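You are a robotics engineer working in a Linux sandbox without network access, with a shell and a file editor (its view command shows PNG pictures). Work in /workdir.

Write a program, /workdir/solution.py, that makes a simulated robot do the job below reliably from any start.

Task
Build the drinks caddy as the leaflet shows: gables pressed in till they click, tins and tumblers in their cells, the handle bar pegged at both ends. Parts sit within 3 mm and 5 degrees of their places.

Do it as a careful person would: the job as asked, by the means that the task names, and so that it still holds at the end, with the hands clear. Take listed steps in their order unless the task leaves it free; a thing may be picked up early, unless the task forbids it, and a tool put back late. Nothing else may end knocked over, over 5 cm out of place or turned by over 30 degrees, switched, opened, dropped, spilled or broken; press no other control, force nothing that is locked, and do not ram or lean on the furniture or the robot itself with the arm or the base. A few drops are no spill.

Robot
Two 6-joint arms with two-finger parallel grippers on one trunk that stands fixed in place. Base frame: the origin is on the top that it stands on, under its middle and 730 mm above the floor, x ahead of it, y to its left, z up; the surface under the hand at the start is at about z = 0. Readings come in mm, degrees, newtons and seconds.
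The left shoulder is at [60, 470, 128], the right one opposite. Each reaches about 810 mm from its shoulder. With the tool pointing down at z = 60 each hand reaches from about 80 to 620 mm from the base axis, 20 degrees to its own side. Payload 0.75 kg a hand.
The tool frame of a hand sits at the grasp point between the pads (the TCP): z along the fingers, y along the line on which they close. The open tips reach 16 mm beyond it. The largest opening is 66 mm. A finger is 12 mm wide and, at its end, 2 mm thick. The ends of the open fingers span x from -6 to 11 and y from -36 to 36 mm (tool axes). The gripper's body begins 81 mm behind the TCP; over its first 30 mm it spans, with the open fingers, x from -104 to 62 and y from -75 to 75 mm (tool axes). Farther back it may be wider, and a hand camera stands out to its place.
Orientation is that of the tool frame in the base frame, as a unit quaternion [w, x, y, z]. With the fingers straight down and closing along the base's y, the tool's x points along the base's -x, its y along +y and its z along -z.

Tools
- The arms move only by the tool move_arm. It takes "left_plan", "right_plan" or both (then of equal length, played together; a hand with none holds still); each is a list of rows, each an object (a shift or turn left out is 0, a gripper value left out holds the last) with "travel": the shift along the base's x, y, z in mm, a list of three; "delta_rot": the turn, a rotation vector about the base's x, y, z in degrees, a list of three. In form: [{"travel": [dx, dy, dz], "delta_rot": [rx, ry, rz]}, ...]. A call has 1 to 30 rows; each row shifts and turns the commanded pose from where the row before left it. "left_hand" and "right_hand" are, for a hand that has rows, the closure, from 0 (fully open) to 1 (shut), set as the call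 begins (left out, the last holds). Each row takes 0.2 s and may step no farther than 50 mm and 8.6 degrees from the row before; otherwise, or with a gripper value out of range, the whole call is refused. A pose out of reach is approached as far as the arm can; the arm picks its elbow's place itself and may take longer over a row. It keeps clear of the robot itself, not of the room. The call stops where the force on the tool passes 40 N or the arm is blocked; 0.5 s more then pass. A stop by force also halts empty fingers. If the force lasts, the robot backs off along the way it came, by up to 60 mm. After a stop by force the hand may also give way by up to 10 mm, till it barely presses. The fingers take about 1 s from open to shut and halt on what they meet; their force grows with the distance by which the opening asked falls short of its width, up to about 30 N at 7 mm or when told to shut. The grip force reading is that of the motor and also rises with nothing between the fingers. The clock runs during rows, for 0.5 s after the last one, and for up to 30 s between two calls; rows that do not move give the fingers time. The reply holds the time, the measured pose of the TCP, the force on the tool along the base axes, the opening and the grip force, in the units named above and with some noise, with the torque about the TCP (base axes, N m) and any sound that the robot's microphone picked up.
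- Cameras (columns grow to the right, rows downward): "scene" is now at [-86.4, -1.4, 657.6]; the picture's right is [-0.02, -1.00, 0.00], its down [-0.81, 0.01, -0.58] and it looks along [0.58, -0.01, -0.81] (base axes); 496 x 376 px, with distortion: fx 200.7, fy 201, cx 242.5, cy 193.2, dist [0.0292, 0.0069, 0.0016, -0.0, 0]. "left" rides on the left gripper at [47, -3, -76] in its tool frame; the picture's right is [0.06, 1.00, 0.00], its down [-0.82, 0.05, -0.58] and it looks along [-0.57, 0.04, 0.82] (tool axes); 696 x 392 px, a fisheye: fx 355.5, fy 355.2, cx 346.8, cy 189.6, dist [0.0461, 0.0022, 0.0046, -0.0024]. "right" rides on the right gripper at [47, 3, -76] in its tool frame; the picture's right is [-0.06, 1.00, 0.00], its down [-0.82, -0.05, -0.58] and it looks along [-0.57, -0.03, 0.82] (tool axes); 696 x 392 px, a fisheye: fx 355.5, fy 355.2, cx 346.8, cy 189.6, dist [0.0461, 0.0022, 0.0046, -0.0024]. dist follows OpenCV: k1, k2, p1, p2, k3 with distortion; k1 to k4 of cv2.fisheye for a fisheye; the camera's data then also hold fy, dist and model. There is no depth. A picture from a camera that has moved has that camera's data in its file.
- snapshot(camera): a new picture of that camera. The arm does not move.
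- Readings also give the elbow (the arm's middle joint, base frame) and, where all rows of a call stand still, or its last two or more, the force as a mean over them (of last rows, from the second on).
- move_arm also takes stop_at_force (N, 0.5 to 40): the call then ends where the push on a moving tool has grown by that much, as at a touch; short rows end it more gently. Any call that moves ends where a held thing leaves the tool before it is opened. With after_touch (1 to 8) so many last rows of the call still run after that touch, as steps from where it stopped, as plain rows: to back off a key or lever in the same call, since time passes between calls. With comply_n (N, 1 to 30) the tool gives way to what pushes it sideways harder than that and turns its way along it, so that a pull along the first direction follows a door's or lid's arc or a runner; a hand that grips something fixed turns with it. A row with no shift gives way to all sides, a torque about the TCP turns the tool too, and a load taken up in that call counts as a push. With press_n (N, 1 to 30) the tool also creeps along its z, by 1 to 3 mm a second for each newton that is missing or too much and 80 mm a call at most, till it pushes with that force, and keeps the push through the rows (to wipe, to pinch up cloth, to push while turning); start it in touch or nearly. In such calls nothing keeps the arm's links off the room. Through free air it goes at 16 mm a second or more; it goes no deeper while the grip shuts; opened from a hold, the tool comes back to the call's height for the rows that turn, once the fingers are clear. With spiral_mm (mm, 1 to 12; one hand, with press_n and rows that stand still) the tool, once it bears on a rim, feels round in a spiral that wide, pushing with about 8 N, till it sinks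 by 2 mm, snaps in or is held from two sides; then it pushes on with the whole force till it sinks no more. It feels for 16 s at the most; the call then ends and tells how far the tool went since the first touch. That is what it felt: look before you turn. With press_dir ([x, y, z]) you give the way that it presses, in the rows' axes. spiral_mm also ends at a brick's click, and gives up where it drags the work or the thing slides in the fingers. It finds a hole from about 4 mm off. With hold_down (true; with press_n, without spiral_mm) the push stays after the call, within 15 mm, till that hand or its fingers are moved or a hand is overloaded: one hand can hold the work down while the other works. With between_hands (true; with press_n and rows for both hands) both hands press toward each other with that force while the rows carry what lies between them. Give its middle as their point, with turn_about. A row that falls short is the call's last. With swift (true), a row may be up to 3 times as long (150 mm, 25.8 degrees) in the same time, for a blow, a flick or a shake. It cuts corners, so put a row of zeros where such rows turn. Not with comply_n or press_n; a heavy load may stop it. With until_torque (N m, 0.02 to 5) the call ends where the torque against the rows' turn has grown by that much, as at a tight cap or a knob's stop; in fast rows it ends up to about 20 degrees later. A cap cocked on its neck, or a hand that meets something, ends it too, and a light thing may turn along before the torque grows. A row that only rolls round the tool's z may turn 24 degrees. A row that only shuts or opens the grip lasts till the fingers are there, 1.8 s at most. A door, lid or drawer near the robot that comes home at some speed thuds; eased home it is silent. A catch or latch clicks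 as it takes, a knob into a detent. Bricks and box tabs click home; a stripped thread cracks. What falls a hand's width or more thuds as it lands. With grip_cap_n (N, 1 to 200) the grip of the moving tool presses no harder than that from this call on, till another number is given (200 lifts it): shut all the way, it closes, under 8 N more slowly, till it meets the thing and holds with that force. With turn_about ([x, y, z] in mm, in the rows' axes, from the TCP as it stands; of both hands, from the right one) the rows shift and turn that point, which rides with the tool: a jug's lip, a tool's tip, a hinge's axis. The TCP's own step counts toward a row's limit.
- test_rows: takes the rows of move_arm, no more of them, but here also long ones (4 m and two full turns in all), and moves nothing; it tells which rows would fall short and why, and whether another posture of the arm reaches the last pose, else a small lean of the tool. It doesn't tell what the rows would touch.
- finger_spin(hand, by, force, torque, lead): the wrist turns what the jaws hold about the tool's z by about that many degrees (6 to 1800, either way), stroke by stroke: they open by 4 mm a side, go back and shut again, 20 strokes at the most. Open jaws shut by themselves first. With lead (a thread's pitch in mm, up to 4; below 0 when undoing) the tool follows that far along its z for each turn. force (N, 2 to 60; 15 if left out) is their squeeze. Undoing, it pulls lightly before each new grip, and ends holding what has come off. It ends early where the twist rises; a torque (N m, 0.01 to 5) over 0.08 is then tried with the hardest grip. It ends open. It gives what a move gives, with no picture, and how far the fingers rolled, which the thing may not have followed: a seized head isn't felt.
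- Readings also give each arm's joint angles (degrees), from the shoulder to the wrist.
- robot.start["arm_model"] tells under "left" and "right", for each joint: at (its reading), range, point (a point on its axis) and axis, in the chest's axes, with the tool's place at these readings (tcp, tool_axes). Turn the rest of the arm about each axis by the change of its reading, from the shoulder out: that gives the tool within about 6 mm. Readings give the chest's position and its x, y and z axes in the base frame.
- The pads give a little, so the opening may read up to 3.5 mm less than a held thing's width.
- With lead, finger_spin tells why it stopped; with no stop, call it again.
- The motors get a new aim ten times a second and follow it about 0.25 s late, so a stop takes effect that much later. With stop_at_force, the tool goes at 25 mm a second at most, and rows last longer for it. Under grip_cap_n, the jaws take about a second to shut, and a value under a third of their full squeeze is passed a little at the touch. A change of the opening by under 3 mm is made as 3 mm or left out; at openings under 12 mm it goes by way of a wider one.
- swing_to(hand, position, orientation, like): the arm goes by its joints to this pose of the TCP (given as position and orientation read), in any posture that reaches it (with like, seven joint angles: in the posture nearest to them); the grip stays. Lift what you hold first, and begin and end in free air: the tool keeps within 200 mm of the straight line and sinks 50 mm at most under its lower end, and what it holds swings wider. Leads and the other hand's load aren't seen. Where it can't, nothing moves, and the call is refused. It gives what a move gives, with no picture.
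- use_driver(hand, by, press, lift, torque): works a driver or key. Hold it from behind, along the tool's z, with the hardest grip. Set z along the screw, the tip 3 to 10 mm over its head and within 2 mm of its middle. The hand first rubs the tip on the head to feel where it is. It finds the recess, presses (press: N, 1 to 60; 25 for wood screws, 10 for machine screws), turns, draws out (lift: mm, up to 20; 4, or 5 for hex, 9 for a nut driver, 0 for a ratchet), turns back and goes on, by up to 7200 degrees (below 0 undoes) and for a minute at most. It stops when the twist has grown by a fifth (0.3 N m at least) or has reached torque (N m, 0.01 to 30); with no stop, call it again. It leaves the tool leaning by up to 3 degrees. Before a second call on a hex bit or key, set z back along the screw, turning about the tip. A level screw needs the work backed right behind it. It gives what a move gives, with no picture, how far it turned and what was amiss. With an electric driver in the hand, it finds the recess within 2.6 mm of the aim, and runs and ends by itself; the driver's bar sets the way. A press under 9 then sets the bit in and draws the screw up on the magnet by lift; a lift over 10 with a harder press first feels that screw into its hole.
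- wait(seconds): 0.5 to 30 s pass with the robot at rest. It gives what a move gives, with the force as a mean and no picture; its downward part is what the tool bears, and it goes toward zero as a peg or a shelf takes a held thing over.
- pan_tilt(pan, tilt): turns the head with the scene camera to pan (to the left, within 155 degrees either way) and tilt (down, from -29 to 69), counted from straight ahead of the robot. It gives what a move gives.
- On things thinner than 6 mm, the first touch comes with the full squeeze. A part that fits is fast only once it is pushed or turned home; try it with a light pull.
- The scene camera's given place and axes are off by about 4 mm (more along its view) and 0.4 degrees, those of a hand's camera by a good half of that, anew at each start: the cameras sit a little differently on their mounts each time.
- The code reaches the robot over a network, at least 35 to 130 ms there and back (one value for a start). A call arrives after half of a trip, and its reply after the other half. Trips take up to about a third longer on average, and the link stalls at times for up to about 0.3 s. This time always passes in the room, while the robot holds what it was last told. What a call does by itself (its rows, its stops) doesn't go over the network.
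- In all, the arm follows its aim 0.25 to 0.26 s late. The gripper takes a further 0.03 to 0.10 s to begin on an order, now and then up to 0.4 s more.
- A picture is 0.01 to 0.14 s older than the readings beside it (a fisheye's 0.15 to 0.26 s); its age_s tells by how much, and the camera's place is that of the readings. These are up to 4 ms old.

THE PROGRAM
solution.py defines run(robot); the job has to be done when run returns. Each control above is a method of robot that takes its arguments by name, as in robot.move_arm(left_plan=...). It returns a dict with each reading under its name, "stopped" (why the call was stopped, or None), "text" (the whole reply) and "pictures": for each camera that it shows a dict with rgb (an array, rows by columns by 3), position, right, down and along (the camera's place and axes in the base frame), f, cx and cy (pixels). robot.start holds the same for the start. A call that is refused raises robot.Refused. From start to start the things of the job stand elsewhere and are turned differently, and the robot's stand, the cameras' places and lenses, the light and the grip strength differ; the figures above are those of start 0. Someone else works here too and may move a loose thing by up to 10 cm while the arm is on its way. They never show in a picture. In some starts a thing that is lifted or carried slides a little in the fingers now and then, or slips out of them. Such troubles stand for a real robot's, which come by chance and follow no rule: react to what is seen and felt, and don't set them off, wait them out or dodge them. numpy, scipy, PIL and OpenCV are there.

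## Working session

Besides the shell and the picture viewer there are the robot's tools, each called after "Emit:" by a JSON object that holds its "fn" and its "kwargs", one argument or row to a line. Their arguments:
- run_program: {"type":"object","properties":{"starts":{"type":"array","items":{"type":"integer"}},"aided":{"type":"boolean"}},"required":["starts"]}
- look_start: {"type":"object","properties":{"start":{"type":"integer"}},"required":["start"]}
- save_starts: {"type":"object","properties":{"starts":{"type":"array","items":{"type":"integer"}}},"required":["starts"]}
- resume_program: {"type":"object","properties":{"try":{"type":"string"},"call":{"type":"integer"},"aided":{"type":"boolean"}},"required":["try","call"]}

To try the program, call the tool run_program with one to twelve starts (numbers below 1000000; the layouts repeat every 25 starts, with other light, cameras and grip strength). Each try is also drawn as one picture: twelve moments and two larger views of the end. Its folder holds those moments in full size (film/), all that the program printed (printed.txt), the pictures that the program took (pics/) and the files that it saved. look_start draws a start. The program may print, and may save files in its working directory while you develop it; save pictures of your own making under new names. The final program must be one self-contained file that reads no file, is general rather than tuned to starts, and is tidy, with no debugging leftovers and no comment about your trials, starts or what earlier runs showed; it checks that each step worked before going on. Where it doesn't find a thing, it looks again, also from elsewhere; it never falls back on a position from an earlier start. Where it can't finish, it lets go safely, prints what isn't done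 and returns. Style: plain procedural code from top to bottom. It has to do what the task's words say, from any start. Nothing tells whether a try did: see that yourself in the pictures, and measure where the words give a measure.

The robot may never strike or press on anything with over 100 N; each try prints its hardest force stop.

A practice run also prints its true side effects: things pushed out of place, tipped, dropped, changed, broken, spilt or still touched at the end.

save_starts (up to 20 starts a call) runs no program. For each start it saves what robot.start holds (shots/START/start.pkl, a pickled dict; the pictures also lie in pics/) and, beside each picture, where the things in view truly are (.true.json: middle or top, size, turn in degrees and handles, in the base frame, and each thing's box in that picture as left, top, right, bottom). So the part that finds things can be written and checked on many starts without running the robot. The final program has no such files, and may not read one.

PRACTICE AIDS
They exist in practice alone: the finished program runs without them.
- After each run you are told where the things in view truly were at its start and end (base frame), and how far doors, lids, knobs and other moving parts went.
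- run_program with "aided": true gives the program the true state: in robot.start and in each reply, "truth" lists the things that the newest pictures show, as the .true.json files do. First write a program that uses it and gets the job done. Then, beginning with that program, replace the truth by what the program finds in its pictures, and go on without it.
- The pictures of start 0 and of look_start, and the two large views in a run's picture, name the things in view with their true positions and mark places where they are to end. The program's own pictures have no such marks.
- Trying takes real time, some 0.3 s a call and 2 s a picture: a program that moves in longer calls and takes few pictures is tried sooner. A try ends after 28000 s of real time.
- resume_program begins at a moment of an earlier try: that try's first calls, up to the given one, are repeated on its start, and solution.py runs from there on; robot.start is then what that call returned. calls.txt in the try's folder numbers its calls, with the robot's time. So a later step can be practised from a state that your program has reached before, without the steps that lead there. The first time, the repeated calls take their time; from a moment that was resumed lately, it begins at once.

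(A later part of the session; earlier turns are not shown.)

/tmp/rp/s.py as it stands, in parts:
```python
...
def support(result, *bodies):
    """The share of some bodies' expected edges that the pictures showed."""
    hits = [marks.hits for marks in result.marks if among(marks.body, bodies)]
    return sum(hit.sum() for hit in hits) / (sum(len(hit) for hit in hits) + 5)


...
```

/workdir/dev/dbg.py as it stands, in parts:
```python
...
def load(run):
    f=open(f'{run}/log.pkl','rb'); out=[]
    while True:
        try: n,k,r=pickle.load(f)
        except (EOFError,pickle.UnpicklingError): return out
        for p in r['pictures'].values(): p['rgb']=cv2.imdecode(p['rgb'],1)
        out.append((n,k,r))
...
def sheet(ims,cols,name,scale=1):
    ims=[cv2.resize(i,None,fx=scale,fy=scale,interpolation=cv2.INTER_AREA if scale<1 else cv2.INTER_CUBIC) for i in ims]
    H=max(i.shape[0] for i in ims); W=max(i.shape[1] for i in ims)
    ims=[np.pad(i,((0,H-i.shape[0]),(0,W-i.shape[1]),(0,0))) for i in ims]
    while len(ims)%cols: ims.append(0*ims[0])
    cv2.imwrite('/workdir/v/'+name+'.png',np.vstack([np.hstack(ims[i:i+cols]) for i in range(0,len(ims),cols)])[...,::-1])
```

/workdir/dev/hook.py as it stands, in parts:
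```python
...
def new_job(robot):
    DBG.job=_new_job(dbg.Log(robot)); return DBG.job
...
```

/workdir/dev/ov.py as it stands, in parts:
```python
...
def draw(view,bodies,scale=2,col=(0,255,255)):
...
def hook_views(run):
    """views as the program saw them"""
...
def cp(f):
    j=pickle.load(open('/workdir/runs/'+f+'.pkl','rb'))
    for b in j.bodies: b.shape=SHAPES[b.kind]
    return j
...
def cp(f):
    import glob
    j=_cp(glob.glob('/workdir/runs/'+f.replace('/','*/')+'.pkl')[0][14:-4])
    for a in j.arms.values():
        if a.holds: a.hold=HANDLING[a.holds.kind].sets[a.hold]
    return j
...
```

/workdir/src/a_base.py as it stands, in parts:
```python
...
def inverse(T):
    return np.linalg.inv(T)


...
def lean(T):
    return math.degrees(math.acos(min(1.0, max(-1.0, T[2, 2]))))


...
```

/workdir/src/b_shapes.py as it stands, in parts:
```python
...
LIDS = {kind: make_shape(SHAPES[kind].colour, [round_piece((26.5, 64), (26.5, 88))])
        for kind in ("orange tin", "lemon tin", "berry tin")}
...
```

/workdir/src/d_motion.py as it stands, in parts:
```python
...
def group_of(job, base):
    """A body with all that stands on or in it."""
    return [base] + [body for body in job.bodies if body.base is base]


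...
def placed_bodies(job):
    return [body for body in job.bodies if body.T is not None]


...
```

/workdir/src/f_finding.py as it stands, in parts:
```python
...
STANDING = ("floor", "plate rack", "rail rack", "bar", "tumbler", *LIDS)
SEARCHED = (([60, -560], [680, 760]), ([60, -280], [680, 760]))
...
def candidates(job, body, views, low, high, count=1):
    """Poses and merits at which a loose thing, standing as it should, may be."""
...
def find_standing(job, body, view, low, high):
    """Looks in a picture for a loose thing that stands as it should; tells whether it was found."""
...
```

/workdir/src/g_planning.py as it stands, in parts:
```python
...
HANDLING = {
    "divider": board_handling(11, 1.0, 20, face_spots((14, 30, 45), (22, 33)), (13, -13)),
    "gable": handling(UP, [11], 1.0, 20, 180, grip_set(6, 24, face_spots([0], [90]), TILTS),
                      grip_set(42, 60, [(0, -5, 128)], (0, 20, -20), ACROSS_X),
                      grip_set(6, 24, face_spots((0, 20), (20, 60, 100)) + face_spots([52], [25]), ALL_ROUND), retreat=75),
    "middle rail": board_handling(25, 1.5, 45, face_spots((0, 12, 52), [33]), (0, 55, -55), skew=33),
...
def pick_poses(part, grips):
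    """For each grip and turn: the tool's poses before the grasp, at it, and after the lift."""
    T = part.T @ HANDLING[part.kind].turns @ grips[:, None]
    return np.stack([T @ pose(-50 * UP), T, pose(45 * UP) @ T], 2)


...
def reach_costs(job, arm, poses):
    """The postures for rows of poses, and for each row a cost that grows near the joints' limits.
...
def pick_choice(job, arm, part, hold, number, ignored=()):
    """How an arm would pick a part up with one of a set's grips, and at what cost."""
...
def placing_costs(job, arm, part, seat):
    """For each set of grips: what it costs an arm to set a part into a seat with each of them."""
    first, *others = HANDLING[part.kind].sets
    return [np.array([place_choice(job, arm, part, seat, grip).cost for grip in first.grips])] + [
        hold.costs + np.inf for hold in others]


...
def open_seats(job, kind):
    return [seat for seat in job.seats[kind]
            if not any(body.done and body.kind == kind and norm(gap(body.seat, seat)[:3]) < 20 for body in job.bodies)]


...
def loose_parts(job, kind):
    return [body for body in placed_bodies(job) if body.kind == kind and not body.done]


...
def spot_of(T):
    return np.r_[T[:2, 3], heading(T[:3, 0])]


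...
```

Emit:
{"fn": "run_program", "kwargs": {
  "starts": [115,116,117,118,119,120,121,122,123,124,100]
}}

```text
start 115: the program ran to its end; ended at 1171 s after 659 calls; force stops 0; side effects: none; picture: runs/041_start115/film.png
truly, at the start (base frame, mm): caddy floor middle [224.0, 25.0, 6.0], turned -4.0 degrees; divider middle [252.0, 248.0, 41.0], turned -110.0 degrees; side rail middle [152.0, -266.0, 35.0], turned -74.0 degrees; handle peg middle [278.0, -199.0, 40.0], turned 106.0 degrees; divider middle [237.0, 205.0, 41.0], turned -110.0 degrees; side rail middle [195.0, -254.0, 35.0], turned -74.0 degrees; handle peg middle [295.0, -257.0, 40.0], turned 106.0 degrees; middle rail middle [239.0, -241.0, 35.0], turned -74.0 degrees; handle bar middle [485.0, 25.0, 8.0], turned -86.0 degrees; orange powder tin middle [496.0, 292.0, 44.0], turned 3.0 degrees; steel tumbler middle [408.0, -73.0, 42.0], turned -168.0 degrees; lemon powder tin middle [404.0, 159.0, 44.0], turned 118.0 degrees; steel tumbler middle [435.0, -210.0, 42.0], turned -94.0 degrees; berry powder tin middle [453.0, 408.0, 44.0], turned -135.0 degrees; steel tumbler middle [567.0, -328.0, 42.0], turned -70.0 degrees; gable middle [283.0, 332.0, 89.0], turned -110.0 degrees
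truly, at the end (base frame, mm): caddy floor middle [211.0, 39.0, 6.0], turned 59.0 degrees; divider middle [229.0, 68.0, 32.0], turned 59.0 degrees; side rail middle [155.0, 73.0, 37.0], turned -121.0 degrees; handle peg middle [269.0, 135.0, 148.0], turned 33.0 degrees; divider middle [194.0, 11.0, 32.0], turned -121.0 degrees; side rail middle [268.0, 5.0, 37.0], turned -121.0 degrees; handle peg middle [154.0, -55.0, 148.0], turned 18.0 degrees; middle rail middle [211.0, 40.0, 37.0], turned -121.0 degrees; handle bar middle [212.0, 39.0, 140.0], turned -121.0 degrees; orange powder tin middle [149.0, 1.0, 56.0], turned -69.0 degrees; steel tumbler middle [274.0, 80.0, 54.0], turned -97.0 degrees; lemon powder tin middle [183.0, 58.0, 56.0], turned -10.0 degrees; steel tumbler middle [206.0, -34.0, 54.0], turned 21.0 degrees; berry powder tin middle [218.0, 112.0, 56.0], turned 27.0 degrees; steel tumbler middle [239.0, 23.0, 54.0], turned 6.0 degrees; gable middle [263.0, 124.0, 80.0], turned -121.0 degrees
Trying again: the bar is not where it was.
BUILT

start 116: the program ran to its end; ended at 1367 s after 763 calls; force stops 0; side effects: none; picture: runs/041_start116/film.png
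truly, at the start (base frame, mm): caddy floor middle [231.0, 72.0, 6.0], turned 178.0 degrees; divider middle [252.0, 280.0, 41.0], turned -95.0 degrees; side rail middle [114.0, -161.0, 35.0], turned -96.0 degrees; handle peg middle [271.0, -175.0, 40.0], turned 173.0 degrees; divider middle [249.0, 235.0, 41.0], turned -95.0 degrees; side rail middle [159.0, -165.0, 35.0], turned -96.0 degrees; handle peg middle [245.0, -228.0, 40.0], turned 7.0 degrees; middle rail middle [204.0, -170.0, 35.0], turned -96.0 degrees; handle bar middle [422.0, 115.0, 8.0], turned -97.0 degrees; orange powder tin middle [490.0, 422.0, 44.0], turned 98.0 degrees; steel tumbler middle [466.0, -108.0, 42.0], turned 110.0 degrees; lemon powder tin middle [408.0, 301.0, 44.0], turned 145.0 degrees; steel tumbler middle [488.0, -226.0, 42.0], turned -73.0 degrees; berry powder tin middle [363.0, 584.0, 44.0], turned 66.0 degrees; steel tumbler middle [568.0, -305.0, 42.0], turned 100.0 degrees; gable middle [259.0, 370.0, 89.0], turned -95.0 degrees
truly, at the end (base frame, mm): caddy floor middle [289.0, 59.0, 6.0], turned 91.0 degrees; divider middle [289.0, 26.0, 32.0], turned 91.0 degrees; side rail middle [355.0, 60.0, 37.0], turned 91.0 degrees; handle peg middle [286.0, 169.0, 148.0], turned 136.0 degrees; divider middle [288.0, 92.0, 32.0], turned 91.0 degrees; side rail middle [223.0, 58.0, 37.0], turned -89.0 degrees; handle peg middle [290.0, -55.0, 148.0], turned -17.0 degrees; middle rail middle [289.0, 59.0, 37.0], turned -89.0 degrees; handle bar middle [288.0, 57.0, 140.0], turned -89.0 degrees; orange powder tin middle [321.0, 126.0, 56.0], turned -79.0 degrees; steel tumbler middle [254.0, 124.0, 54.0], turned 89.0 degrees; lemon powder tin middle [321.0, 59.0, 56.0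], turned 132.0 degrees; steel tumbler middle [256.0, -8.0, 54.0], turned -109.0 degrees; berry powder tin middle [323.0, -8.0, 56.0], turned -130.0 degrees; steel tumbler middle [255.0, 59.0, 54.0], turned 149.0 degrees; gable middle [291.0, -41.0, 80.0], turned 91.0 degrees
Trying again: the left arm finds no free way.
Trying again: the tumbler is not where it was.
Trying again: the bar is not where it was.
Trying again: the peg has slid in the fingers.
Trying again: the peg does not go home.
Trying again: the peg has slid in the fingers.
Trying again: the peg is gone from its place.
BUILT

start 117: the program ran to its end; ended at 1250 s after 688 calls; force stops 0; side effects: none; picture: runs/041_start117/film.png
truly, at the start (base frame, mm): caddy floor middle [222.0, 101.0, 6.0], turned 139.0 degrees; divider middle [264.0, 325.0, 41.0], turned -85.0 degrees; side rail middle [147.0, -211.0, 35.0], turned -89.0 degrees; handle peg middle [305.0, -149.0, 18.0], turned 96.0 degrees; divider middle [268.0, 280.0, 41.0], turned -85.0 degrees; side rail middle [192.0, -211.0, 35.0], turned -89.0 degrees; handle peg middle [324.0, -214.0, 27.0], turned -78.0 degrees; middle rail middle [237.0, -210.0, 35.0], turned -89.0 degrees; handle bar middle [459.0, 119.0, 8.0], turned -80.0 degrees; orange powder tin middle [417.0, 399.0, 44.0], turned 119.0 degrees; steel tumbler middle [414.0, -102.0, 42.0], turned 115.0 degrees; lemon powder tin middle [426.0, 300.0, 44.0], turned 146.0 degrees; steel tumbler middle [373.0, -210.0, 42.0], turned 102.0 degrees; berry powder tin middle [378.0, 561.0, 44.0], turned -34.0 degrees; steel tumbler middle [546.0, -178.0, 42.0], turned -109.0 degrees; gable middle [256.0, 415.0, 89.0], turned -85.0 degrees
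truly, at the end (base frame, mm): caddy floor middle [212.0, 38.0, 6.0], turned 74.0 degrees; divider middle [202.0, 6.0, 32.0], turned -107.0 degrees; side rail middle [275.0, 19.0, 37.0], turned -106.0 degrees; handle peg middle [244.0, 144.0, 148.0], turned -119.0 degrees; divider middle [221.0, 70.0, 32.0], turned -107.0 degrees; side rail middle [149.0, 57.0, 37.0], turned -106.0 degrees; handle peg middle [179.0, -69.0, 148.0], turned -76.0 degrees; middle rail middle [212.0, 37.0, 37.0], turned -107.0 degrees; handle bar middle [212.0, 37.0, 140.0], turned -107.0 degrees; orange powder tin middle [162.0, -17.0, 56.0], turned 87.0 degrees; steel tumbler middle [244.0, 28.0, 54.0], turned -145.0 degrees; lemon powder tin middle [180.0, 46.0, 56.0], turned 108.0 degrees; steel tumbler middle [223.0, -35.0, 54.0], turned -151.0 degrees; berry powder tin middle [198.0, 109.0, 56.0], turned 56.0 degrees; steel tumbler middle [262.0, 92.0, 54.0], turned -58.0 degrees; gable middle [240.0, 133.0, 80.0], turned -106.0 degrees
Trying again: the orange tin is out of reach with this grip.
Trying again: the peg has turned in the fingers.
BUILT

start 118: the program ran to its end; ended at 256 s after 92 calls; force stops 0; side effects: none; picture: runs/041_start118/film.png
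truly, at the start (base frame, mm): caddy floor middle [285.0, -5.0, 6.0], turned -105.0 degrees; divider middle [161.0, 245.0, 41.0], turned -82.0 degrees; side rail middle [212.0, -321.0, 35.0], turned -79.0 degrees; handle peg middle [361.0, -225.0, 26.0], turned -160.0 degrees; divider middle [168.0, 201.0, 41.0], turned -82.0 degrees; side rail middle [256.0, -313.0, 35.0], turned -79.0 degrees; handle peg middle [410.0, -381.0, 26.0], turned 9.0 degrees; middle rail middle [300.0, -304.0, 35.0], turned -79.0 degrees; handle bar middle [466.0, -4.0, 8.0], turned 71.0 degrees; orange powder tin middle [468.0, 270.0, 44.0], turned -121.0 degrees; steel tumbler middle [438.0, -212.0, 42.0], turned -10.0 degrees; lemon powder tin middle [382.0, 218.0, 44.0], turned -91.0 degrees; steel tumbler middle [573.0, -304.0, 42.0], turned -16.0 degrees; berry powder tin middle [318.0, 341.0, 44.0], turned 46.0 degrees; steel tumbler middle [595.0, -401.0, 42.0], turned -132.0 degrees; gable middle [148.0, 334.0, 89.0], turned -82.0 degrees
truly, at the end (base frame, mm): caddy floor middle [285.0, -5.0, 6.0], turned -105.0 degrees; divider middle [161.0, 245.0, 41.0], turned -82.0 degrees; side rail middle [212.0, -321.0, 35.0], turned -79.0 degrees; handle peg middle [361.0, -225.0, 26.0], turned -160.0 degrees; divider middle [168.0, 201.0, 41.0], turned -82.0 degrees; side rail middle [256.0, -313.0, 35.0], turned -79.0 degrees; handle peg middle [410.0, -381.0, 26.0], turned 9.0 degrees; middle rail middle [300.0, -304.0, 35.0], turned -79.0 degrees; handle bar middle [466.0, -4.0, 8.0], turned 71.0 degrees; orange powder tin middle [468.0, 270.0, 44.0], turned -121.0 degrees; steel tumbler middle [438.0, -212.0, 42.0], turned -10.0 degrees; lemon powder tin middle [382.0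, 218.0, 44.0], turned -91.0 degrees; steel tumbler middle [573.0, -304.0, 42.0], turned -16.0 degrees; berry powder tin middle [318.0, 341.0, 44.0], turned 46.0 degrees; steel tumbler middle [595.0, -401.0, 42.0], turned -132.0 degrees; gable middle [148.0, 334.0, 89.0], turned -82.0 degrees
Trying again: the divider is not where it was.
Trying again: no arm can get at the divider.
Trying again: no arm can get at the divider.
Trying again: no arm can get at the divider.
Trying again: no arm can get at the divider.
FAILED Trouble('no arm can get at the divider')

start 119: the program ran to its end; ended at 1282 s after 682 calls; force stops 0; side effects: none; picture: runs/041_start119/film.png
truly, at the start (base frame, mm): caddy floor middle [223.0, 91.0, 6.0], turned -117.0 degrees; divider middle [247.0, 356.0, 41.0], turned -113.0 degrees; side rail middle [160.0, -257.0, 35.0], turned -64.0 degrees; handle peg middle [375.0, -21.0, 26.0], turned 157.0 degrees; divider middle [229.0, 315.0, 41.0], turned -113.0 degrees; side rail middle [201.0, -238.0, 35.0], turned -64.0 degrees; handle peg middle [299.0, -223.0, 40.0], turned 116.0 degrees; middle rail middle [241.0, -218.0, 35.0], turned -64.0 degrees; handle bar middle [429.0, 72.0, 8.0], turned -99.0 degrees; orange powder tin middle [481.0, 380.0, 44.0], turned 4.0 degrees; steel tumbler middle [451.0, -98.0, 42.0], turned 88.0 degrees; lemon powder tin middle [458.0, 282.0, 44.0], turned -149.0 degrees; steel tumbler middle [431.0, -201.0, 42.0], turned 98.0 degrees; berry powder tin middle [432.0, 469.0, 44.0], turned -78.0 degrees; steel tumbler middle [513.0, -249.0, 42.0], turned -105.0 degrees; gable middle [282.0, 439.0, 89.0], turned -113.0 degrees
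truly, at the end (base frame, mm): caddy floor middle [209.0, 44.0, 6.0], turned -119.0 degrees; divider middle [193.0, 15.0, 32.0], turned -119.0 degrees; side rail middle [267.0, 12.0, 37.0], turned -119.0 degrees; handle peg middle [263.0, 139.0, 148.0], turned 107.0 degrees; divider middle [225.0, 73.0, 32.0], turned -119.0 degrees; side rail middle [151.0, 76.0, 37.0], turned 61.0 degrees; handle peg middle [299.0, -223.0, 40.0], turned 116.0 degrees; middle rail middle [209.0, 44.0, 37.0], turned -119.0 degrees; handle bar middle [209.0, 43.0, 140.0], turned -119.0 degrees; orange powder tin middle [147.0, 1.0, 56.0], turned 78.0 degrees; steel tumbler middle [270.0, 86.0, 54.0], turned 162.0 degrees; lemon powder tin middle [180.0, 60.0, 56.0], turned 177.0 degrees; steel tumbler middle [206.0, -29.0, 54.0], turned -57.0 degrees; berry powder tin middle [211.0, 116.0, 56.0], turned 19.0 degrees; steel tumbler middle [237.0, 28.0, 54.0], turned -35.0 degrees; gable middle [160.0, -43.0, 80.0], turned -119.0 degrees
Trying again: no arm can get at the peg.
Trying again: no arm can get at the peg.
Trying again: no arm can get at the peg.
Trying again: no arm can get at the peg.
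Trying again: no arm can get at the peg.
FAILED Trouble('no arm can get at the peg')

start 120: the program ran to its end; ended at 1185 s after 659 calls; force stops 0; side effects: none; picture: runs/041_start120/film.png
truly, at the start (base frame, mm): caddy floor middle [222.0, 67.0, 6.0], turned 96.0 degrees; divider middle [284.0, 295.0, 41.0], turned -74.0 degrees; side rail middle [131.0, -277.0, 35.0], turned -58.0 degrees; handle peg middle [330.0, -129.0, 26.0], turned -30.0 degrees; divider middle [297.0, 251.0, 41.0], turned -74.0 degrees; side rail middle [170.0, -254.0, 35.0], turned -58.0 degrees; handle peg middle [266.0, -229.0, 40.0], turned 122.0 degrees; middle rail middle [208.0, -230.0, 35.0], turned -58.0 degrees; handle bar middle [475.0, 58.0, 8.0], turned 82.0 degrees; orange powder tin middle [481.0, 369.0, 44.0], turned -72.0 degrees; steel tumbler middle [382.0, 12.0, 42.0], turned 2.0 degrees; lemon powder tin middle [374.0, 99.0, 44.0], turned 79.0 degrees; steel tumbler middle [457.0, -182.0, 42.0], turned -153.0 degrees; berry powder tin middle [349.0, 516.0, 44.0], turned -12.0 degrees; steel tumbler middle [525.0, -297.0, 42.0], turned 165.0 degrees; gable middle [259.0, 381.0, 89.0], turned -74.0 degrees
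truly, at the end (base frame, mm): caddy floor middle [221.0, 66.0, 6.0], turned 95.0 degrees; divider middle [218.0, 99.0, 32.0], turned -85.0 degrees; side rail middle [286.0, 73.0, 37.0], turned 95.0 degrees; handle peg middle [231.0, -44.0, 148.0], turned -63.0 degrees; divider middle [224.0, 33.0, 32.0], turned 95.0 degrees; side rail middle [155.0, 60.0, 37.0], turned -85.0 degrees; handle peg middle [210.0, 178.0, 148.0], turned 83.0 degrees; middle rail middle [221.0, 66.0, 37.0], turned -85.0 degrees; handle bar middle [221.0, 67.0, 140.0], turned 95.0 degrees; orange powder tin middle [249.0, 134.0, 56.0], turned 30.0 degrees; steel tumbler middle [181.0, 128.0, 54.0], turned 102.0 degrees; lemon powder tin middle [254.0, 70.0, 56.0], turned -24.0 degrees; steel tumbler middle [195.0, -3.0, 54.0], turned 175.0 degrees; berry powder tin middle [261.0, 4.0, 56.0], turned -7.0 degrees; steel tumbler middle [188.0, 64.0, 54.0], turned -151.0 degrees; gable middle [230.0, -33.0, 80.0], turned 96.0 degrees
Trying again: the orange tin is not where it was.
BUILT

start 121: the program ran to its end; ended at 1292 s after 664 calls; force stops 0; side effects: none; picture: runs/041_start121/film.png
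truly, at the start (base frame, mm): caddy floor middle [247.0, -10.0, 6.0], turned -97.0 degrees; divider middle [223.0, 265.0, 41.0], turned -65.0 degrees; side rail middle [208.0, -291.0, 35.0], turned -84.0 degrees; handle peg middle [359.0, -215.0, 13.0], turned 86.0 degrees; divider middle [242.0, 225.0, 41.0], turned -65.0 degrees; side rail middle [252.0, -286.0, 35.0], turned -84.0 degrees; handle peg middle [327.0, -255.0, 40.0], turned -146.0 degrees; middle rail middle [297.0, -281.0, 35.0], turned -84.0 degrees; handle bar middle [470.0, 10.0, 8.0], turned -106.0 degrees; orange powder tin middle [587.0, 264.0, 44.0], turned 124.0 degrees; steel tumbler middle [467.0, -202.0, 42.0], turned 120.0 degrees; lemon powder tin middle [380.0, 177.0, 44.0], turned -95.0 degrees; steel tumbler middle [439.0, -311.0, 42.0], turned -75.0 degrees; berry powder tin middle [459.0, 306.0, 44.0], turned -162.0 degrees; steel tumbler middle [545.0, -328.0, 42.0], turned -110.0 degrees; gable middle [185.0, 347.0, 89.0], turned -65.0 degrees
truly, at the end (base frame, mm): caddy floor middle [217.0, -20.0, 6.0], turned -127.0 degrees; divider middle [197.0, -46.0, 32.0], turned 53.0 degrees; side rail middle [270.0, -59.0, 37.0], turned -127.0 degrees; handle peg middle [283.0, 69.0, 148.0], turned -141.0 degrees; divider middle [237.0, 7.0, 32.0], turned 53.0 degrees; side rail middle [164.0, 21.0, 37.0], turned -127.0 degrees; handle peg middle [150.0, -108.0, 148.0], turned 141.0 degrees; middle rail middle [217.0, -19.0, 37.0], turned -127.0 degrees; handle bar middle [217.0, -20.0, 140.0], turned -127.0 degrees; orange powder tin middle [150.0, -52.0, 56.0], turned 4.0 degrees; steel tumbler middle [204.0, -92.0, 54.0], turned -46.0 degrees; lemon powder tin middle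 [190.0, 1.0, 56.0], turned 137.0 degrees; steel tumbler middle [244.0, -39.0, 54.0], turned 69.0 degrees; berry powder tin middle [229.0, 54.0, 56.0], turned -67.0 degrees; steel tumbler middle [282.0, 13.0, 54.0], turned -42.0 degrees; gable middle [277.0, 60.0, 80.0], turned 53.0 degrees
BUILT

start 122: the program ran to its end; ended at 1375 s after 739 calls; force stops 0; side effects: none; picture: runs/041_start122/film.png
truly, at the start (base frame, mm): caddy floor middle [284.0, -22.0, 6.0], turned -83.0 degrees; divider middle [258.0, 197.0, 41.0], turned -79.0 degrees; side rail middle [170.0, -290.0, 35.0], turned -80.0 degrees; handle peg middle [303.0, -236.0, 40.0], turned 100.0 degrees; divider middle [266.0, 152.0, 41.0], turned -79.0 degrees; side rail middle [215.0, -282.0, 35.0], turned -80.0 degrees; handle peg middle [287.0, -312.0, 33.0], turned 83.0 degrees; middle rail middle [257.0, -274.0, 35.0], turned -80.0 degrees; handle bar middle [423.0, 15.0, 8.0], turned -94.0 degrees; orange powder tin middle [446.0, 272.0, 44.0], turned -180.0 degrees; steel tumbler middle [398.0, -234.0, 42.0], turned 77.0 degrees; lemon powder tin middle [481.0, 114.0, 44.0], turned 0.0 degrees; steel tumbler middle [559.0, -337.0, 42.0], turned -177.0 degrees; berry powder tin middle [456.0, 362.0, 44.0], turned 10.0 degrees; steel tumbler middle [409.0, -399.0, 42.0], turned -15.0 degrees; gable middle [240.0, 285.0, 89.0], turned -79.0 degrees
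truly, at the end (base frame, mm): caddy floor middle [255.0, -21.0, 6.0], turned -138.0 degrees; divider middle [230.0, -43.0, 32.0], turned -138.0 degrees; side rail middle [299.0, -70.0, 37.0], turned -138.0 degrees; handle peg middle [302.0, -237.0, 40.0], turned 101.0 degrees; divider middle [280.0, 1.0, 32.0], turned -138.0 degrees; side rail middle [211.0, 28.0, 37.0], turned -138.0 degrees; handle peg middle [288.0, -297.0, 18.0], turned -157.0 degrees; middle rail middle [255.0, -21.0, 37.0], turned -138.0 degrees; handle bar middle [252.0, -24.0, 140.0], turned -138.0 degrees; orange powder tin middle [184.0, -40.0, 56.0], turned 154.0 degrees; steel tumbler middle [277.0, -44.0, 54.0], turned 88.0 degrees; lemon powder tin middle [232.0, 4.0, 56.0], turned -66.0 degrees; steel tumbler middle [325.0, -1.0, 54.0], turned -151.0 degrees; berry powder tin middle [283.0, 47.0, 56.0], turned 108.0 degrees; steel tumbler middle [228.0, -88.0, 54.0], turned -145.0 degrees; gable middle [181.0, -87.0, 80.0], turned 42.0 degrees
Trying again: the left camera does not see the caddy's floor.
Trying again: the left camera does not see the caddy's floor.
Trying again: the left camera does not see the caddy's floor.
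Trying again: the berry tin is not where it was.
Trying again: the peg is gone from its place.
Trying again: the fingers did not get the peg.
Trying again: the fingers did not get the peg.
Trying again: the fingers did not get the peg.
Trying again: the fingers did not get the peg.
FAILED Trouble('the fingers did not get the peg')

start 123: the program ran to its end; ended at 1219 s after 696 calls; force stops 0; side effects: none; picture: runs/041_start123/film.png
truly, at the start (base frame, mm): caddy floor middle [271.0, 31.0, 6.0], turned -74.0 degrees; divider middle [247.0, 264.0, 41.0], turned -91.0 degrees; side rail middle [141.0, -240.0, 35.0], turned -106.0 degrees; handle peg middle [303.0, -262.0, 26.0], turned 71.0 degrees; divider middle [246.0, 219.0, 41.0], turned -91.0 degrees; side rail middle [184.0, -252.0, 35.0], turned -106.0 degrees; handle peg middle [389.0, -280.0, 26.0], turned -70.0 degrees; middle rail middle [228.0, -264.0, 35.0], turned -106.0 degrees; handle bar middle [453.0, 49.0, 8.0], turned -80.0 degrees; orange powder tin middle [446.0, 317.0, 44.0], turned -99.0 degrees; steel tumbler middle [397.0, -208.0, 42.0], turned 177.0 degrees; lemon powder tin middle [391.0, 230.0, 44.0], turned 82.0 degrees; steel tumbler middle [524.0, -237.0, 42.0], turned 59.0 degrees; berry powder tin middle [499.0, 420.0, 44.0], turned 37.0 degrees; steel tumbler middle [478.0, -347.0, 42.0], turned 84.0 degrees; gable middle [249.0, 354.0, 89.0], turned -91.0 degrees
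truly, at the end (base frame, mm): caddy floor middle [215.0, 23.0, 6.0], turned -119.0 degrees; divider middle [199.0, -6.0, 32.0], turned -119.0 degrees; side rail middle [157.0, 55.0, 37.0], turned -119.0 degrees; handle peg middle [160.0, -75.0, 148.0], turned 157.0 degrees; divider middle [231.0, 52.0, 32.0], turned 61.0 degrees; side rail middle [273.0, -9.0, 37.0], turned -119.0 degrees; handle peg middle [269.0, 119.0, 148.0], turned 15.0 degrees; middle rail middle [215.0, 23.0, 37.0], turned -119.0 degrees; handle bar middle [215.0, 22.0, 140.0], turned -119.0 degrees; orange powder tin middle [153.0, -19.0, 56.0], turned 138.0 degrees; steel tumbler middle [211.0, -50.0, 54.0], turned 36.0 degrees; lemon powder tin middle [186.0, 38.0, 56.0], turned -52.0 degrees; steel tumbler middle [275.0, 66.0, 54.0], turned 89.0 degrees; berry powder tin middle [216.0, 97.0, 56.0], turned -160.0 degrees; steel tumbler middle [243.0, 6.0, 54.0], turned -142.0 degrees; gable middle [263.0, 110.0, 80.0], turned -119.0 degrees
Trying again: the gable has slid in the fingers.
Trying again: the orange tin is off its place.
BUILT

start 124: the program ran to its end; ended at 1392 s after 731 calls; force stops 0; side effects: none; picture: runs/041_start124/film.png
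truly, at the start (base frame, mm): caddy floor middle [260.0, -1.0, 6.0], turned -10.0 degrees; divider middle [222.0, 212.0, 41.0], turned -81.0 degrees; side rail middle [215.0, -273.0, 35.0], turned -82.0 degrees; handle peg middle [349.0, -224.0, 40.0], turned 98.0 degrees; divider middle [229.0, 168.0, 41.0], turned -81.0 degrees; side rail middle [259.0, -267.0, 35.0], turned -82.0 degrees; handle peg middle [338.0, -277.0, 39.0], turned -162.0 degrees; middle rail middle [304.0, -261.0, 35.0], turned -82.0 degrees; handle bar middle [464.0, 14.0, 8.0], turned -90.0 degrees; orange powder tin middle [400.0, 288.0, 44.0], turned 114.0 degrees; steel tumbler middle [435.0, -201.0, 42.0], turned 71.0 degrees; lemon powder tin middle [385.0, 184.0, 44.0], turned 127.0 degrees; steel tumbler middle [469.0, -286.0, 42.0], turned 76.0 degrees; berry powder tin middle [501.0, 355.0, 44.0], turned -76.0 degrees; steel tumbler middle [552.0, -396.0, 42.0], turned -122.0 degrees; gable middle [207.0, 301.0, 89.0], turned -81.0 degrees
truly, at the end (base frame, mm): caddy floor middle [208.0, -6.0, 6.0], turned 79.0 degrees; divider middle [214.0, 27.0, 32.0], turned -101.0 degrees; side rail middle [143.0, 7.0, 37.0], turned -101.0 degrees; handle peg middle [349.0, -224.0, 40.0], turned 98.0 degrees; divider middle [202.0, -38.0, 32.0], turned 79.0 degrees; side rail middle [273.0, -19.0, 37.0], turned -101.0 degrees; handle peg middle [230.0, 103.0, 148.0], turned -159.0 degrees; middle rail middle [208.0, -6.0, 37.0], turned -101.0 degrees; handle bar middle [208.0, -6.0, 140.0], turned -102.0 degrees; orange powder tin middle [163.0, -64.0, 56.0], turned 158.0 degrees; steel tumbler middle [241.0, -12.0, 54.0], turned 7.0 degrees; lemon powder tin middle [177.0, 0.0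, 56.0], turned 101.0 degrees; steel tumbler middle [227.0, -78.0, 54.0], turned -141.0 degrees; berry powder tin middle [189.0, 64.0, 56.0], turned 117.0 degrees; steel tumbler middle [254.0, 53.0, 54.0], turned 20.0 degrees; gable middle [189.0, -103.0, 80.0], turned 78.0 degrees
Trying again: the orange tin is off its place.
Trying again: the lemon tin is not where it was.
Trying again: the bar is not where it was.
Trying again: no arm can get at the peg.
Trying again: no arm can get at the peg.
Trying again: no arm can get at the peg.
Trying again: no arm can get at the peg.
Trying again: no arm can get at the peg.
FAILED Trouble('no arm can get at the peg')

start 100: the program ran to its end; ended at 1552 s after 875 calls; force stops 0; side effects: none; picture: runs/041_start100/film.png
truly, at the start (base frame, mm): caddy floor middle [196.0, 36.0, 6.0], turned 177.0 degrees; divider middle [141.0, 242.0, 41.0], turned -99.0 degrees; side rail middle [155.0, -209.0, 35.0], turned -92.0 degrees; handle peg middle [270.0, -195.0, 18.0], turned -3.0 degrees; divider middle [134.0, 197.0, 41.0], turned -99.0 degrees; side rail middle [200.0, -210.0, 35.0], turned -92.0 degrees; handle peg middle [315.0, -269.0, 26.0], turned -180.0 degrees; middle rail middle [245.0, -211.0, 35.0], turned -92.0 degrees; handle bar middle [425.0, -28.0, 8.0], turned -117.0 degrees; orange powder tin middle [554.0, 280.0, 44.0], turned -34.0 degrees; steel tumbler middle [448.0, -196.0, 42.0], turned -24.0 degrees; lemon powder tin middle [416.0, 171.0, 44.0], turned -154.0 degrees; steel tumbler middle [453.0, -288.0, 42.0], turned 87.0 degrees; berry powder tin middle [313.0, 286.0, 44.0], turned -35.0 degrees; steel tumbler middle [357.0, -410.0, 42.0], turned 135.0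 degrees; gable middle [156.0, 330.0, 89.0], turned -99.0 degrees
truly, at the end (base frame, mm): caddy floor middle [254.0, 39.0, 6.0], turned -130.0 degrees; divider middle [275.0, 65.0, 32.0], turned 50.0 degrees; side rail middle [203.0, 82.0, 37.0], turned 50.0 degrees; handle peg middle [326.0, 124.0, 148.0], turned 62.0 degrees; divider middle [232.0, 14.0, 32.0], turned 50.0 degrees; side rail middle [304.0, -4.0, 37.0], turned -130.0 degrees; handle peg middle [181.0, -45.0, 148.0], turned 97.0 degrees; middle rail middle [253.0, 39.0, 37.0], turned -130.0 degrees; handle bar middle [254.0, 40.0, 140.0], turned -130.0 degrees; orange powder tin middle [187.0, 8.0, 56.0], turned -98.0 degrees; steel tumbler middle [322.0, 68.0, 54.0], turned 77.0 degrees; lemon powder tin middle [227.0, 59.0, 56.0], turned -170.0 degrees; steel tumbler middle [278.0, 17.0, 54.0], turned 108.0 degrees; berry powder tin middle [269.0, 109.0, 56.0], turned -150.0 degrees; steel tumbler middle [236.0, -32.0, 54.0], turned 135.0 degrees; gable middle [189.0, -36.0, 80.0], turned 49.0 degrees
Trying again: the berry tin is gone from its place.
Trying again: the berry tin is off its place.
Trying again: the berry tin is off its place.
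BUILT
```

```bash
cd /workdir && cp -r src bak/src_ctx10 && cat > /tmp/t6.py <<'E'
exec(open('/workdir/dev/ov.py').read())
import glob
np.set_printoptions(precision=0,suppress=True,linewidth=200)
def last_cp(run,kind):
    for x in sorted(glob.glob(f'/workdir/runs/{run}/cp_*.pkl'),key=lambda s:-int(s.split('cp_')[1][:-4])):
        j=cp(x[14:-4]); j.failed_picks=[]
        if loose_parts(j,kind): return j,x.split('/')[-1]
for run,kind in (('041_start119','peg'),('041_start124','peg'),('041_start118','divider')):
    job,n=last_cp(run,kind); print(run,n,spot_of(job.floor.T),job.walls,spot_of(job.racks[0].T),spot_of(job.racks[1].T))
    for part in loose_parts(job,kind):
        print(' part',part.T[:3,3],lean(part.T).__round__(), (inverse(job.racks[1].T)@part.T)[:3,3] if kind=='peg' else '')
        for arm in job.arms.values():
            for s,hold in enumerate(HANDLING[kind].sets):
                rc=reach_costs(job,arm,pick_poses(part,hold.grips))[1].min(1)
                pc=np.array([pick_choice(job,arm,part,hold,n).cost for n in range(len(hold.grips))])
                print('  ',arm.hand,s,np.isfinite(rc).sum(),np.isfinite(pc).sum(),pc.min().round())
    for seat in open_seats(job,kind): print(' place',seat[0,3],{h:(np.isfinite(c:=placing_costs(job,a,part,seat)[0]).sum(),c.min().round()) for h,a in job.arms.items()})
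E
python /tmp/t6.py 2>&1 | sed 's/np\.[a-z]*64//g'
```

```text
041_start119 cp_579.pkl [ 212.   42. -119.] [760. 690. 890.] [258. 376. -24.] [ 243. -219.  -64.]
 part [378. -21.  24.] 1 [-119.  208.   21.]
   left 0 21 21 14.0
   left 1 0 0 inf
   left 2 3 1 103.0
   right 0 24 24 10.0
   right 1 0 0 inf
   right 2 3 0 inf
 place -111.0 {'left': ((33), (8.0)), 'right': ((13), (26.0))}
 place 111.0 {'left': ((23), (22.0)), 'right': ((32), (8.0))}
041_start124 cp_674.pkl [211.  -3.  79.] [780. 610. 880.] [217. 234.  10.] [ 310. -255.  -81.]
 part [ 344. -272.   39.] 5 [21. 33. 39.]
   left 0 0 0 inf
   left 1 0 0 inf
   left 2 0 0 inf
   right 0 27 27 3.0
   right 1 0 0 inf
   right 2 4 0 inf
 part [465. -78.   8.] 89 [-152.  181.    2.]
   left 0 0 0 inf
   left 1 0 0 inf
   left 2 2 2 130.0
   right 0 15 0 inf
   right 1 40 40 21.0
   right 2 6 2 93.0
 place -111.0 {'left': ((17), (25.0)), 'right': ((33), (8.0))}
 place 111.0 {'left': ((33), (7.0)), 'right': ((19), (22.0))}
041_start118 cp_55.pkl [286.  -4.  75.] [750. 590. 880.] [ 146.  356. -171.] [ 299. -303.  -79.]
 part [135. 423.  21.] 0 
   left 0 41 14 23.0
   left 1 0 0 inf
   left 2 14 6 38.0
   right 0 0 0 inf
   right 1 0 0 inf
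   right 2 0 0 inf
 part [142. 378.  21.] 0 
   left 0 39 27 23.0
   left 1 0 0 inf
   left 2 17 9 37.0
   right 0 0 0 inf
   right 1 0 0 inf
   right 2 0 0 inf
 place -33.0 {'left': ((70), (5.0)), 'right': ((84), (5.0))}
 place 33.0 {'left': ((78), (4.0)), 'right': ((76), (9.0))}
```

```bash
cd /workdir && for r in 119 124; do echo == $r; grep -E "patch|plan |TROUBLE|walls" runs/041_start$r/log.txt | grep -E "peg|patch|plan None" | sed -e 's/  */ /g' -e 's/array//g' -e "s/.*'berry.*'tumble/../" | cut -c1-150 | head -24; done
```

```text
== 119
[50 114] patch [ 309. -216. 25.] peg False
[58 135] patch [381. -15. 25.] peg (([378., -21., 24.]), ([-0.01, -0.02, 1. ]))
..', ([ 506., -248., -0.])), ('peg', ([378., -21., 24.])), ('peg', None)]
[644 1121] patch [ 306. -215. 25.] peg False
[650 1140] patch [ 275. -227. 25.] peg False
[654 1156] patch [561. 9. 25.] peg False
[661 1181] patch [576. -44. 25.] peg (([564., -10., 40.]), ([-0.03, -0.03, 1. ]))
[661 1181] plan None 1.7s
[661 1181] TROUBLE peg no arm can get at the peg ['pick_up']
[665 1197] patch [564. -10. 40.] peg (([563., -10., 40.]), ([0.01, 0. , 1. ]))
[665 1197] plan None 1.7s
[665 1197] TROUBLE peg no arm can get at the peg ['pick_up']
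[669 1214] patch [563. -10. 40.] peg (([564., -9., 40.]), ([ 0.03, -0.05, 1. ]))
[669 1214] plan None 1.5s
[669 1214] TROUBLE peg no arm can get at the peg ['pick_up']
[673 1231] patch [564. -9. 40.] peg (([563., -8., 39.]), ([ 0.01, -0.04, 1. ]))
[673 1231] plan None 1.7s
[673 1231] TROUBLE peg no arm can get at the peg ['pick_up']
[677 1249] patch [563. -8. 39.] peg (([564., -8., 39.]), ([ 0.02, -0.05, 1. ]))
[677 1249] plan None 1.7s
[677 1249] TROUBLE peg no arm can get at the peg ['pick_up']
[681 1266] patch [564. -8. 39.] peg (([564., -8., 39.]), ([-0. , -0.04, 1. ]))
[681 1266] plan None 1.7s
[681 1266] TROUBLE peg no arm can get at the peg ['pick_up']
== 124
[50 120] patch [ 350. -266. 25.] peg (([ 344., -272., 39.]), ([-0.08, -0.02, 1. ]))
[54 135] patch [ 364. -208. 25.] peg False
[58 150] patch [ 458. -106. 25.] peg (([465., -78., 8.]), ([ 0.25, -0.97, 0.02]))
..', ([ 550., -391., -1.])), ('peg', ([ 344., -272., 39.])), ('peg', ([465., -78., 8.]))]
[709 1291] plan None 3.6s
[709 1291] TROUBLE peg no arm can get at the peg ['pick_up']
[713 1303] patch [465. -78. 8.] peg (([554., -94., 17.]), ([ 0.95, -0.33, -0. ]))
[713 1303] plan None 1.6s
[713 1303] TROUBLE peg no arm can get at the peg ['pick_up']
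[717 1319] patch [554. -94. 17.] peg (([ 529., -101., 41.]), ([-0.02, -0. , 1. ]))
[717 1319] plan None 2.0s
[717 1319] TROUBLE peg no arm can get at the peg ['pick_up']
[721 1337] patch [ 529. -101. 41.] peg (([ 528., -102., 41.]), ([-0.01, 0.04, 1. ]))
[721 1337] plan None 2.0s
[721 1337] TROUBLE peg no arm can get at the peg ['pick_up']
[725 1354] patch [ 528. -102. 41.] peg (([530., -97., 40.]), ([ 0. , -0.03, 1. ]))
[725 1354] plan None 1.9s
[725 1354] TROUBLE peg no arm can get at the peg ['pick_up']
[729 1372] patch [530. -97. 40.] peg (([529., -99., 40.]), ([ 0. , -0.01, 1. ]))
[729 1372] plan None 1.9s
[729 1372] TROUBLE peg no arm can get at the peg ['pick_up']
```

```bash
cd /workdir && grep -E "patch|plan |TROUBLE|SWEEP|grasp peg|fit .* pe:" runs/041_start122/log.txt | sed -e 's/  */ /g' -e 's/array//g' | awk '/\[6[6-9][0-9] |\[7[0-9][0-9] |patch/' | cut -c1-120 | head -32; grep -E "fit" runs/041_start122/log.txt | head -14 | cut -c1-80
```

```text
[155 330] patch [ 311. -225. 25.] peg (([ 301., -236., 64.]), ([ 0.08, 0.05, -1. ]))
[159 344] patch [ 283. -309. 25.] peg (([ 286., -311., 35.]), ([-0.48, -0.07, 0.87]))
[673 1189] plan ('right', 24) 5.3s
[675 1201] fit 239 confirm pe:41 all:41 err 1.4 firm 0.10
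[677 1205] fit 240 confirm pe:33 all:33 err 1.5 firm 0.02
[677 1205] TROUBLE peg the peg is gone from its place ['pick_up', 'take', 'seize', 'confirm']
[681 1211] patch [ 290. -311. 41.] peg (([ 287., -295., 19.]), ([-0.39, 0.92, 0.02]))
[681 1211] plan ('right', 89) 9.5s
[683 1235] fit 242 confirm pe:45 all:45 err 0.7 firm 0.16
[685 1238] fit 243 confirm pe:50 all:50 err 0.4 firm 0.18
[685 1238] grasp peg right 6 [ 301.2 -236.4 63.5] lean 177 tool [-0.29 0.39 -0.87]
[692 1250] TROUBLE peg the fingers did not get the peg ['pick_up', 'take', 'seize', 'grasp']
[692 1250] plan ('right', 97) 9.9s
[694 1262] fit 244 confirm pe:52 all:52 err 0.6 firm 0.19
[696 1266] fit 245 confirm pe:42 all:42 err 1.4 firm 0.06
[696 1266] grasp peg right 6 [ 300. -234.8 62.7] lean 178 tool [-0.37 0.78 -0.51]
[703 1278] TROUBLE peg the fingers did not get the peg ['pick_up', 'take', 'seize', 'grasp']
[703 1278] plan ('right', 112) 10.0s
[705 1292] fit 246 confirm pe:47 all:47 err 0.8 firm 0.17
[707 1295] fit 247 confirm pe:53 all:53 err 1.7 firm 0.20
[707 1295] grasp peg right 6 [ 300.6 -235.5 60. ] lean 180 tool [-0.22 0.44 -0.87]
[714 1307] TROUBLE peg the fingers did not get the peg ['pick_up', 'take', 'seize', 'grasp']
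[714 1307] plan ('right', 108) 8.8s
[717 1324] fit 248 confirm pe:42 all:42 err 1.5 firm 0.23
[719 1326] fit 249 confirm pe:42 all:42 err 1.1 firm 0.09
[719 1326] grasp peg right 6 [ 298.3 -234. 59.9] lean 177 tool [ 0.04 -0.04 -1. ]
[726 1338] TROUBLE peg the fingers did not get the peg ['pick_up', 'take', 'seize', 'grasp']
[726 1338] plan ('right', 105) 9.7s
[728 1351] fit 250 confirm pe:43 all:43 err 0.5 firm 0.10
[730 1353] fit 251 confirm pe:45 all:45 err 0.3 firm 0.06
[730 1353] grasp peg right 6 [ 298.3 -230.8 59.7] lean 178 tool [-0.23 0.4 -0.89]
[737 1365] TROUBLE peg the fingers did not get the peg ['pick_up', 'take', 'seize', 'grasp']
[12 16] fit 1 head_sight fl:39 all:39 err 0.0 firm 0.00
[14 29] fit 2 sight_fingertips fi:36 fi:44 all:41 err 1.2 firm 0.00
[14 29] fit 3 sight_floor fl:27 all:27 err 2.7 firm 0.00
[16 34] fit 4 sight_fingertips fi:43 fi:41 all:43 err 1.2 firm 0.00
[16 34] fit 5 sight_floor fl:22 all:22 err 2.1 firm 0.00
[18 38] fit 6 sight_fingertips fi:39 fi:39 all:40 err 1.2 firm 0.00
[18 38] fit 7 sight_floor fl:22 all:22 err 1.1 firm 0.00
[20 41] fit 8 sight_fingertips fi:44 fi:44 all:45 err 1.2 firm 0.00
[20 41] fit 9 sight_floor fl:22 all:22 err 1.6 firm 0.00
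[22 46] fit 10 sight_fingertips fi:42 fi:44 all:44 err 1.2 firm 0.00
[22 46] fit 11 sight_floor fl:22 all:22 err 1.2 firm 0.00
[24 50] fit 12 sight_fingertips fi:43 fi:45 all:45 err 1.2 firm 0.00
[24 50] fit 13 sight_floor fl:26 all:26 err 2.7 firm 0.00
[26 54] fit 14 sight_fingertips fi:43 fi:45 all:44 err 1.2 firm 0.00
```

```bash
cd /workdir && cat > /tmp/t7.py <<'E'
exec(open('/workdir/dev/ov.py').read())
np.set_printoptions(precision=0,suppress=True,linewidth=200)
_ref=refine
def resurvey(run,verbose=()):
    V=[v for v in hook_views('runs/'+run) if v.camera=='scene'][:3][::-1]
    job=new_job(Record(start=load('runs/'+run)[0][2]))
    global refine
    def refine(job,base,views,doubt,tries=0):
        T0=base.T; r=_ref(job,base,views,doubt,tries); g=group_of(job,base)
        if base.kind in verbose: print('  ',base.kind,spot_of(T0),spot_of(base.T),'sup %.2f firm %.2f'%(support(r,*g),r.firmness),[(int(m.hits.sum()),len(m.hits)) for m in r.marks])
        return r
    for body in job.bodies:
        if body.T is None and body.base is None and body.kind in STANDING:
            if body.kind in verbose: print(body.kind,[(spot_of(T),round(m,2)) for T,m in candidates(job,body,V[:1],*SEARCHED[0],4)])
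            any(find_standing(job,body,v,*SEARCHED[body.kind in LIDS]) for v in V)
    return job,V
if __name__=='__main__':
    ims=[]
    for run,k in (('041_start122','floor'),('041_start118','plate rack')):
        job,V=resurvey(run,(k,)); ims.append(draw(V[0],[b for b in placed_bodies(job) if b.kind==k or b.base is not None and b.base.kind==k],2)[150:600,150:800])
    sheet(ims,2,'a',1.0)
E
python /tmp/t7.py | sed 's/np\.[a-z]*64//g;s/array//g'
```

```text
floor [(([329., -49.,   8.]), (0.27)), (([ 240., -251.,  -79.]), (0.23)), (([283.,  96., -88.]), (0.16)), (([ 371., -254., -171.]), (0.15))]
   floor [329. -49.   8.] [327. -50.   8.] sup 0.39 firm 0.12 [(45, 111)]
   floor [ 240. -251.  -79.] [ 238. -251.  -80.] sup 0.31 firm 0.11 [(45, 138)]
   floor [283.  96. -88.] [280. 100. -87.] sup 0.31 firm 0.12 [(39, 119)]
   floor [ 371. -254. -171.] [ 366. -250. -170.] sup 0.26 firm 0.05 [(33, 123)]
plate rack [(([ 148.,  351., -170.]), (0.17)), (([167., 275.,  26.]), (0.1)), (([  78.,  420., -119.]), (0.01)), (([  52.,  339., -166.]), (0.01))]
   plate rack [ 148.  351. -170.] [ 149.  350. -171.] sup 0.50 firm 0.23 [(53, 99), (0, 38), (0, 48), (55, 72), (66, 83)]
   plate rack [167. 275.  26.] [164. 270.  23.] sup 0.41 firm 0.19 [(39, 119), (11, 33), (25, 58), (37, 77), (37, 72)]
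```

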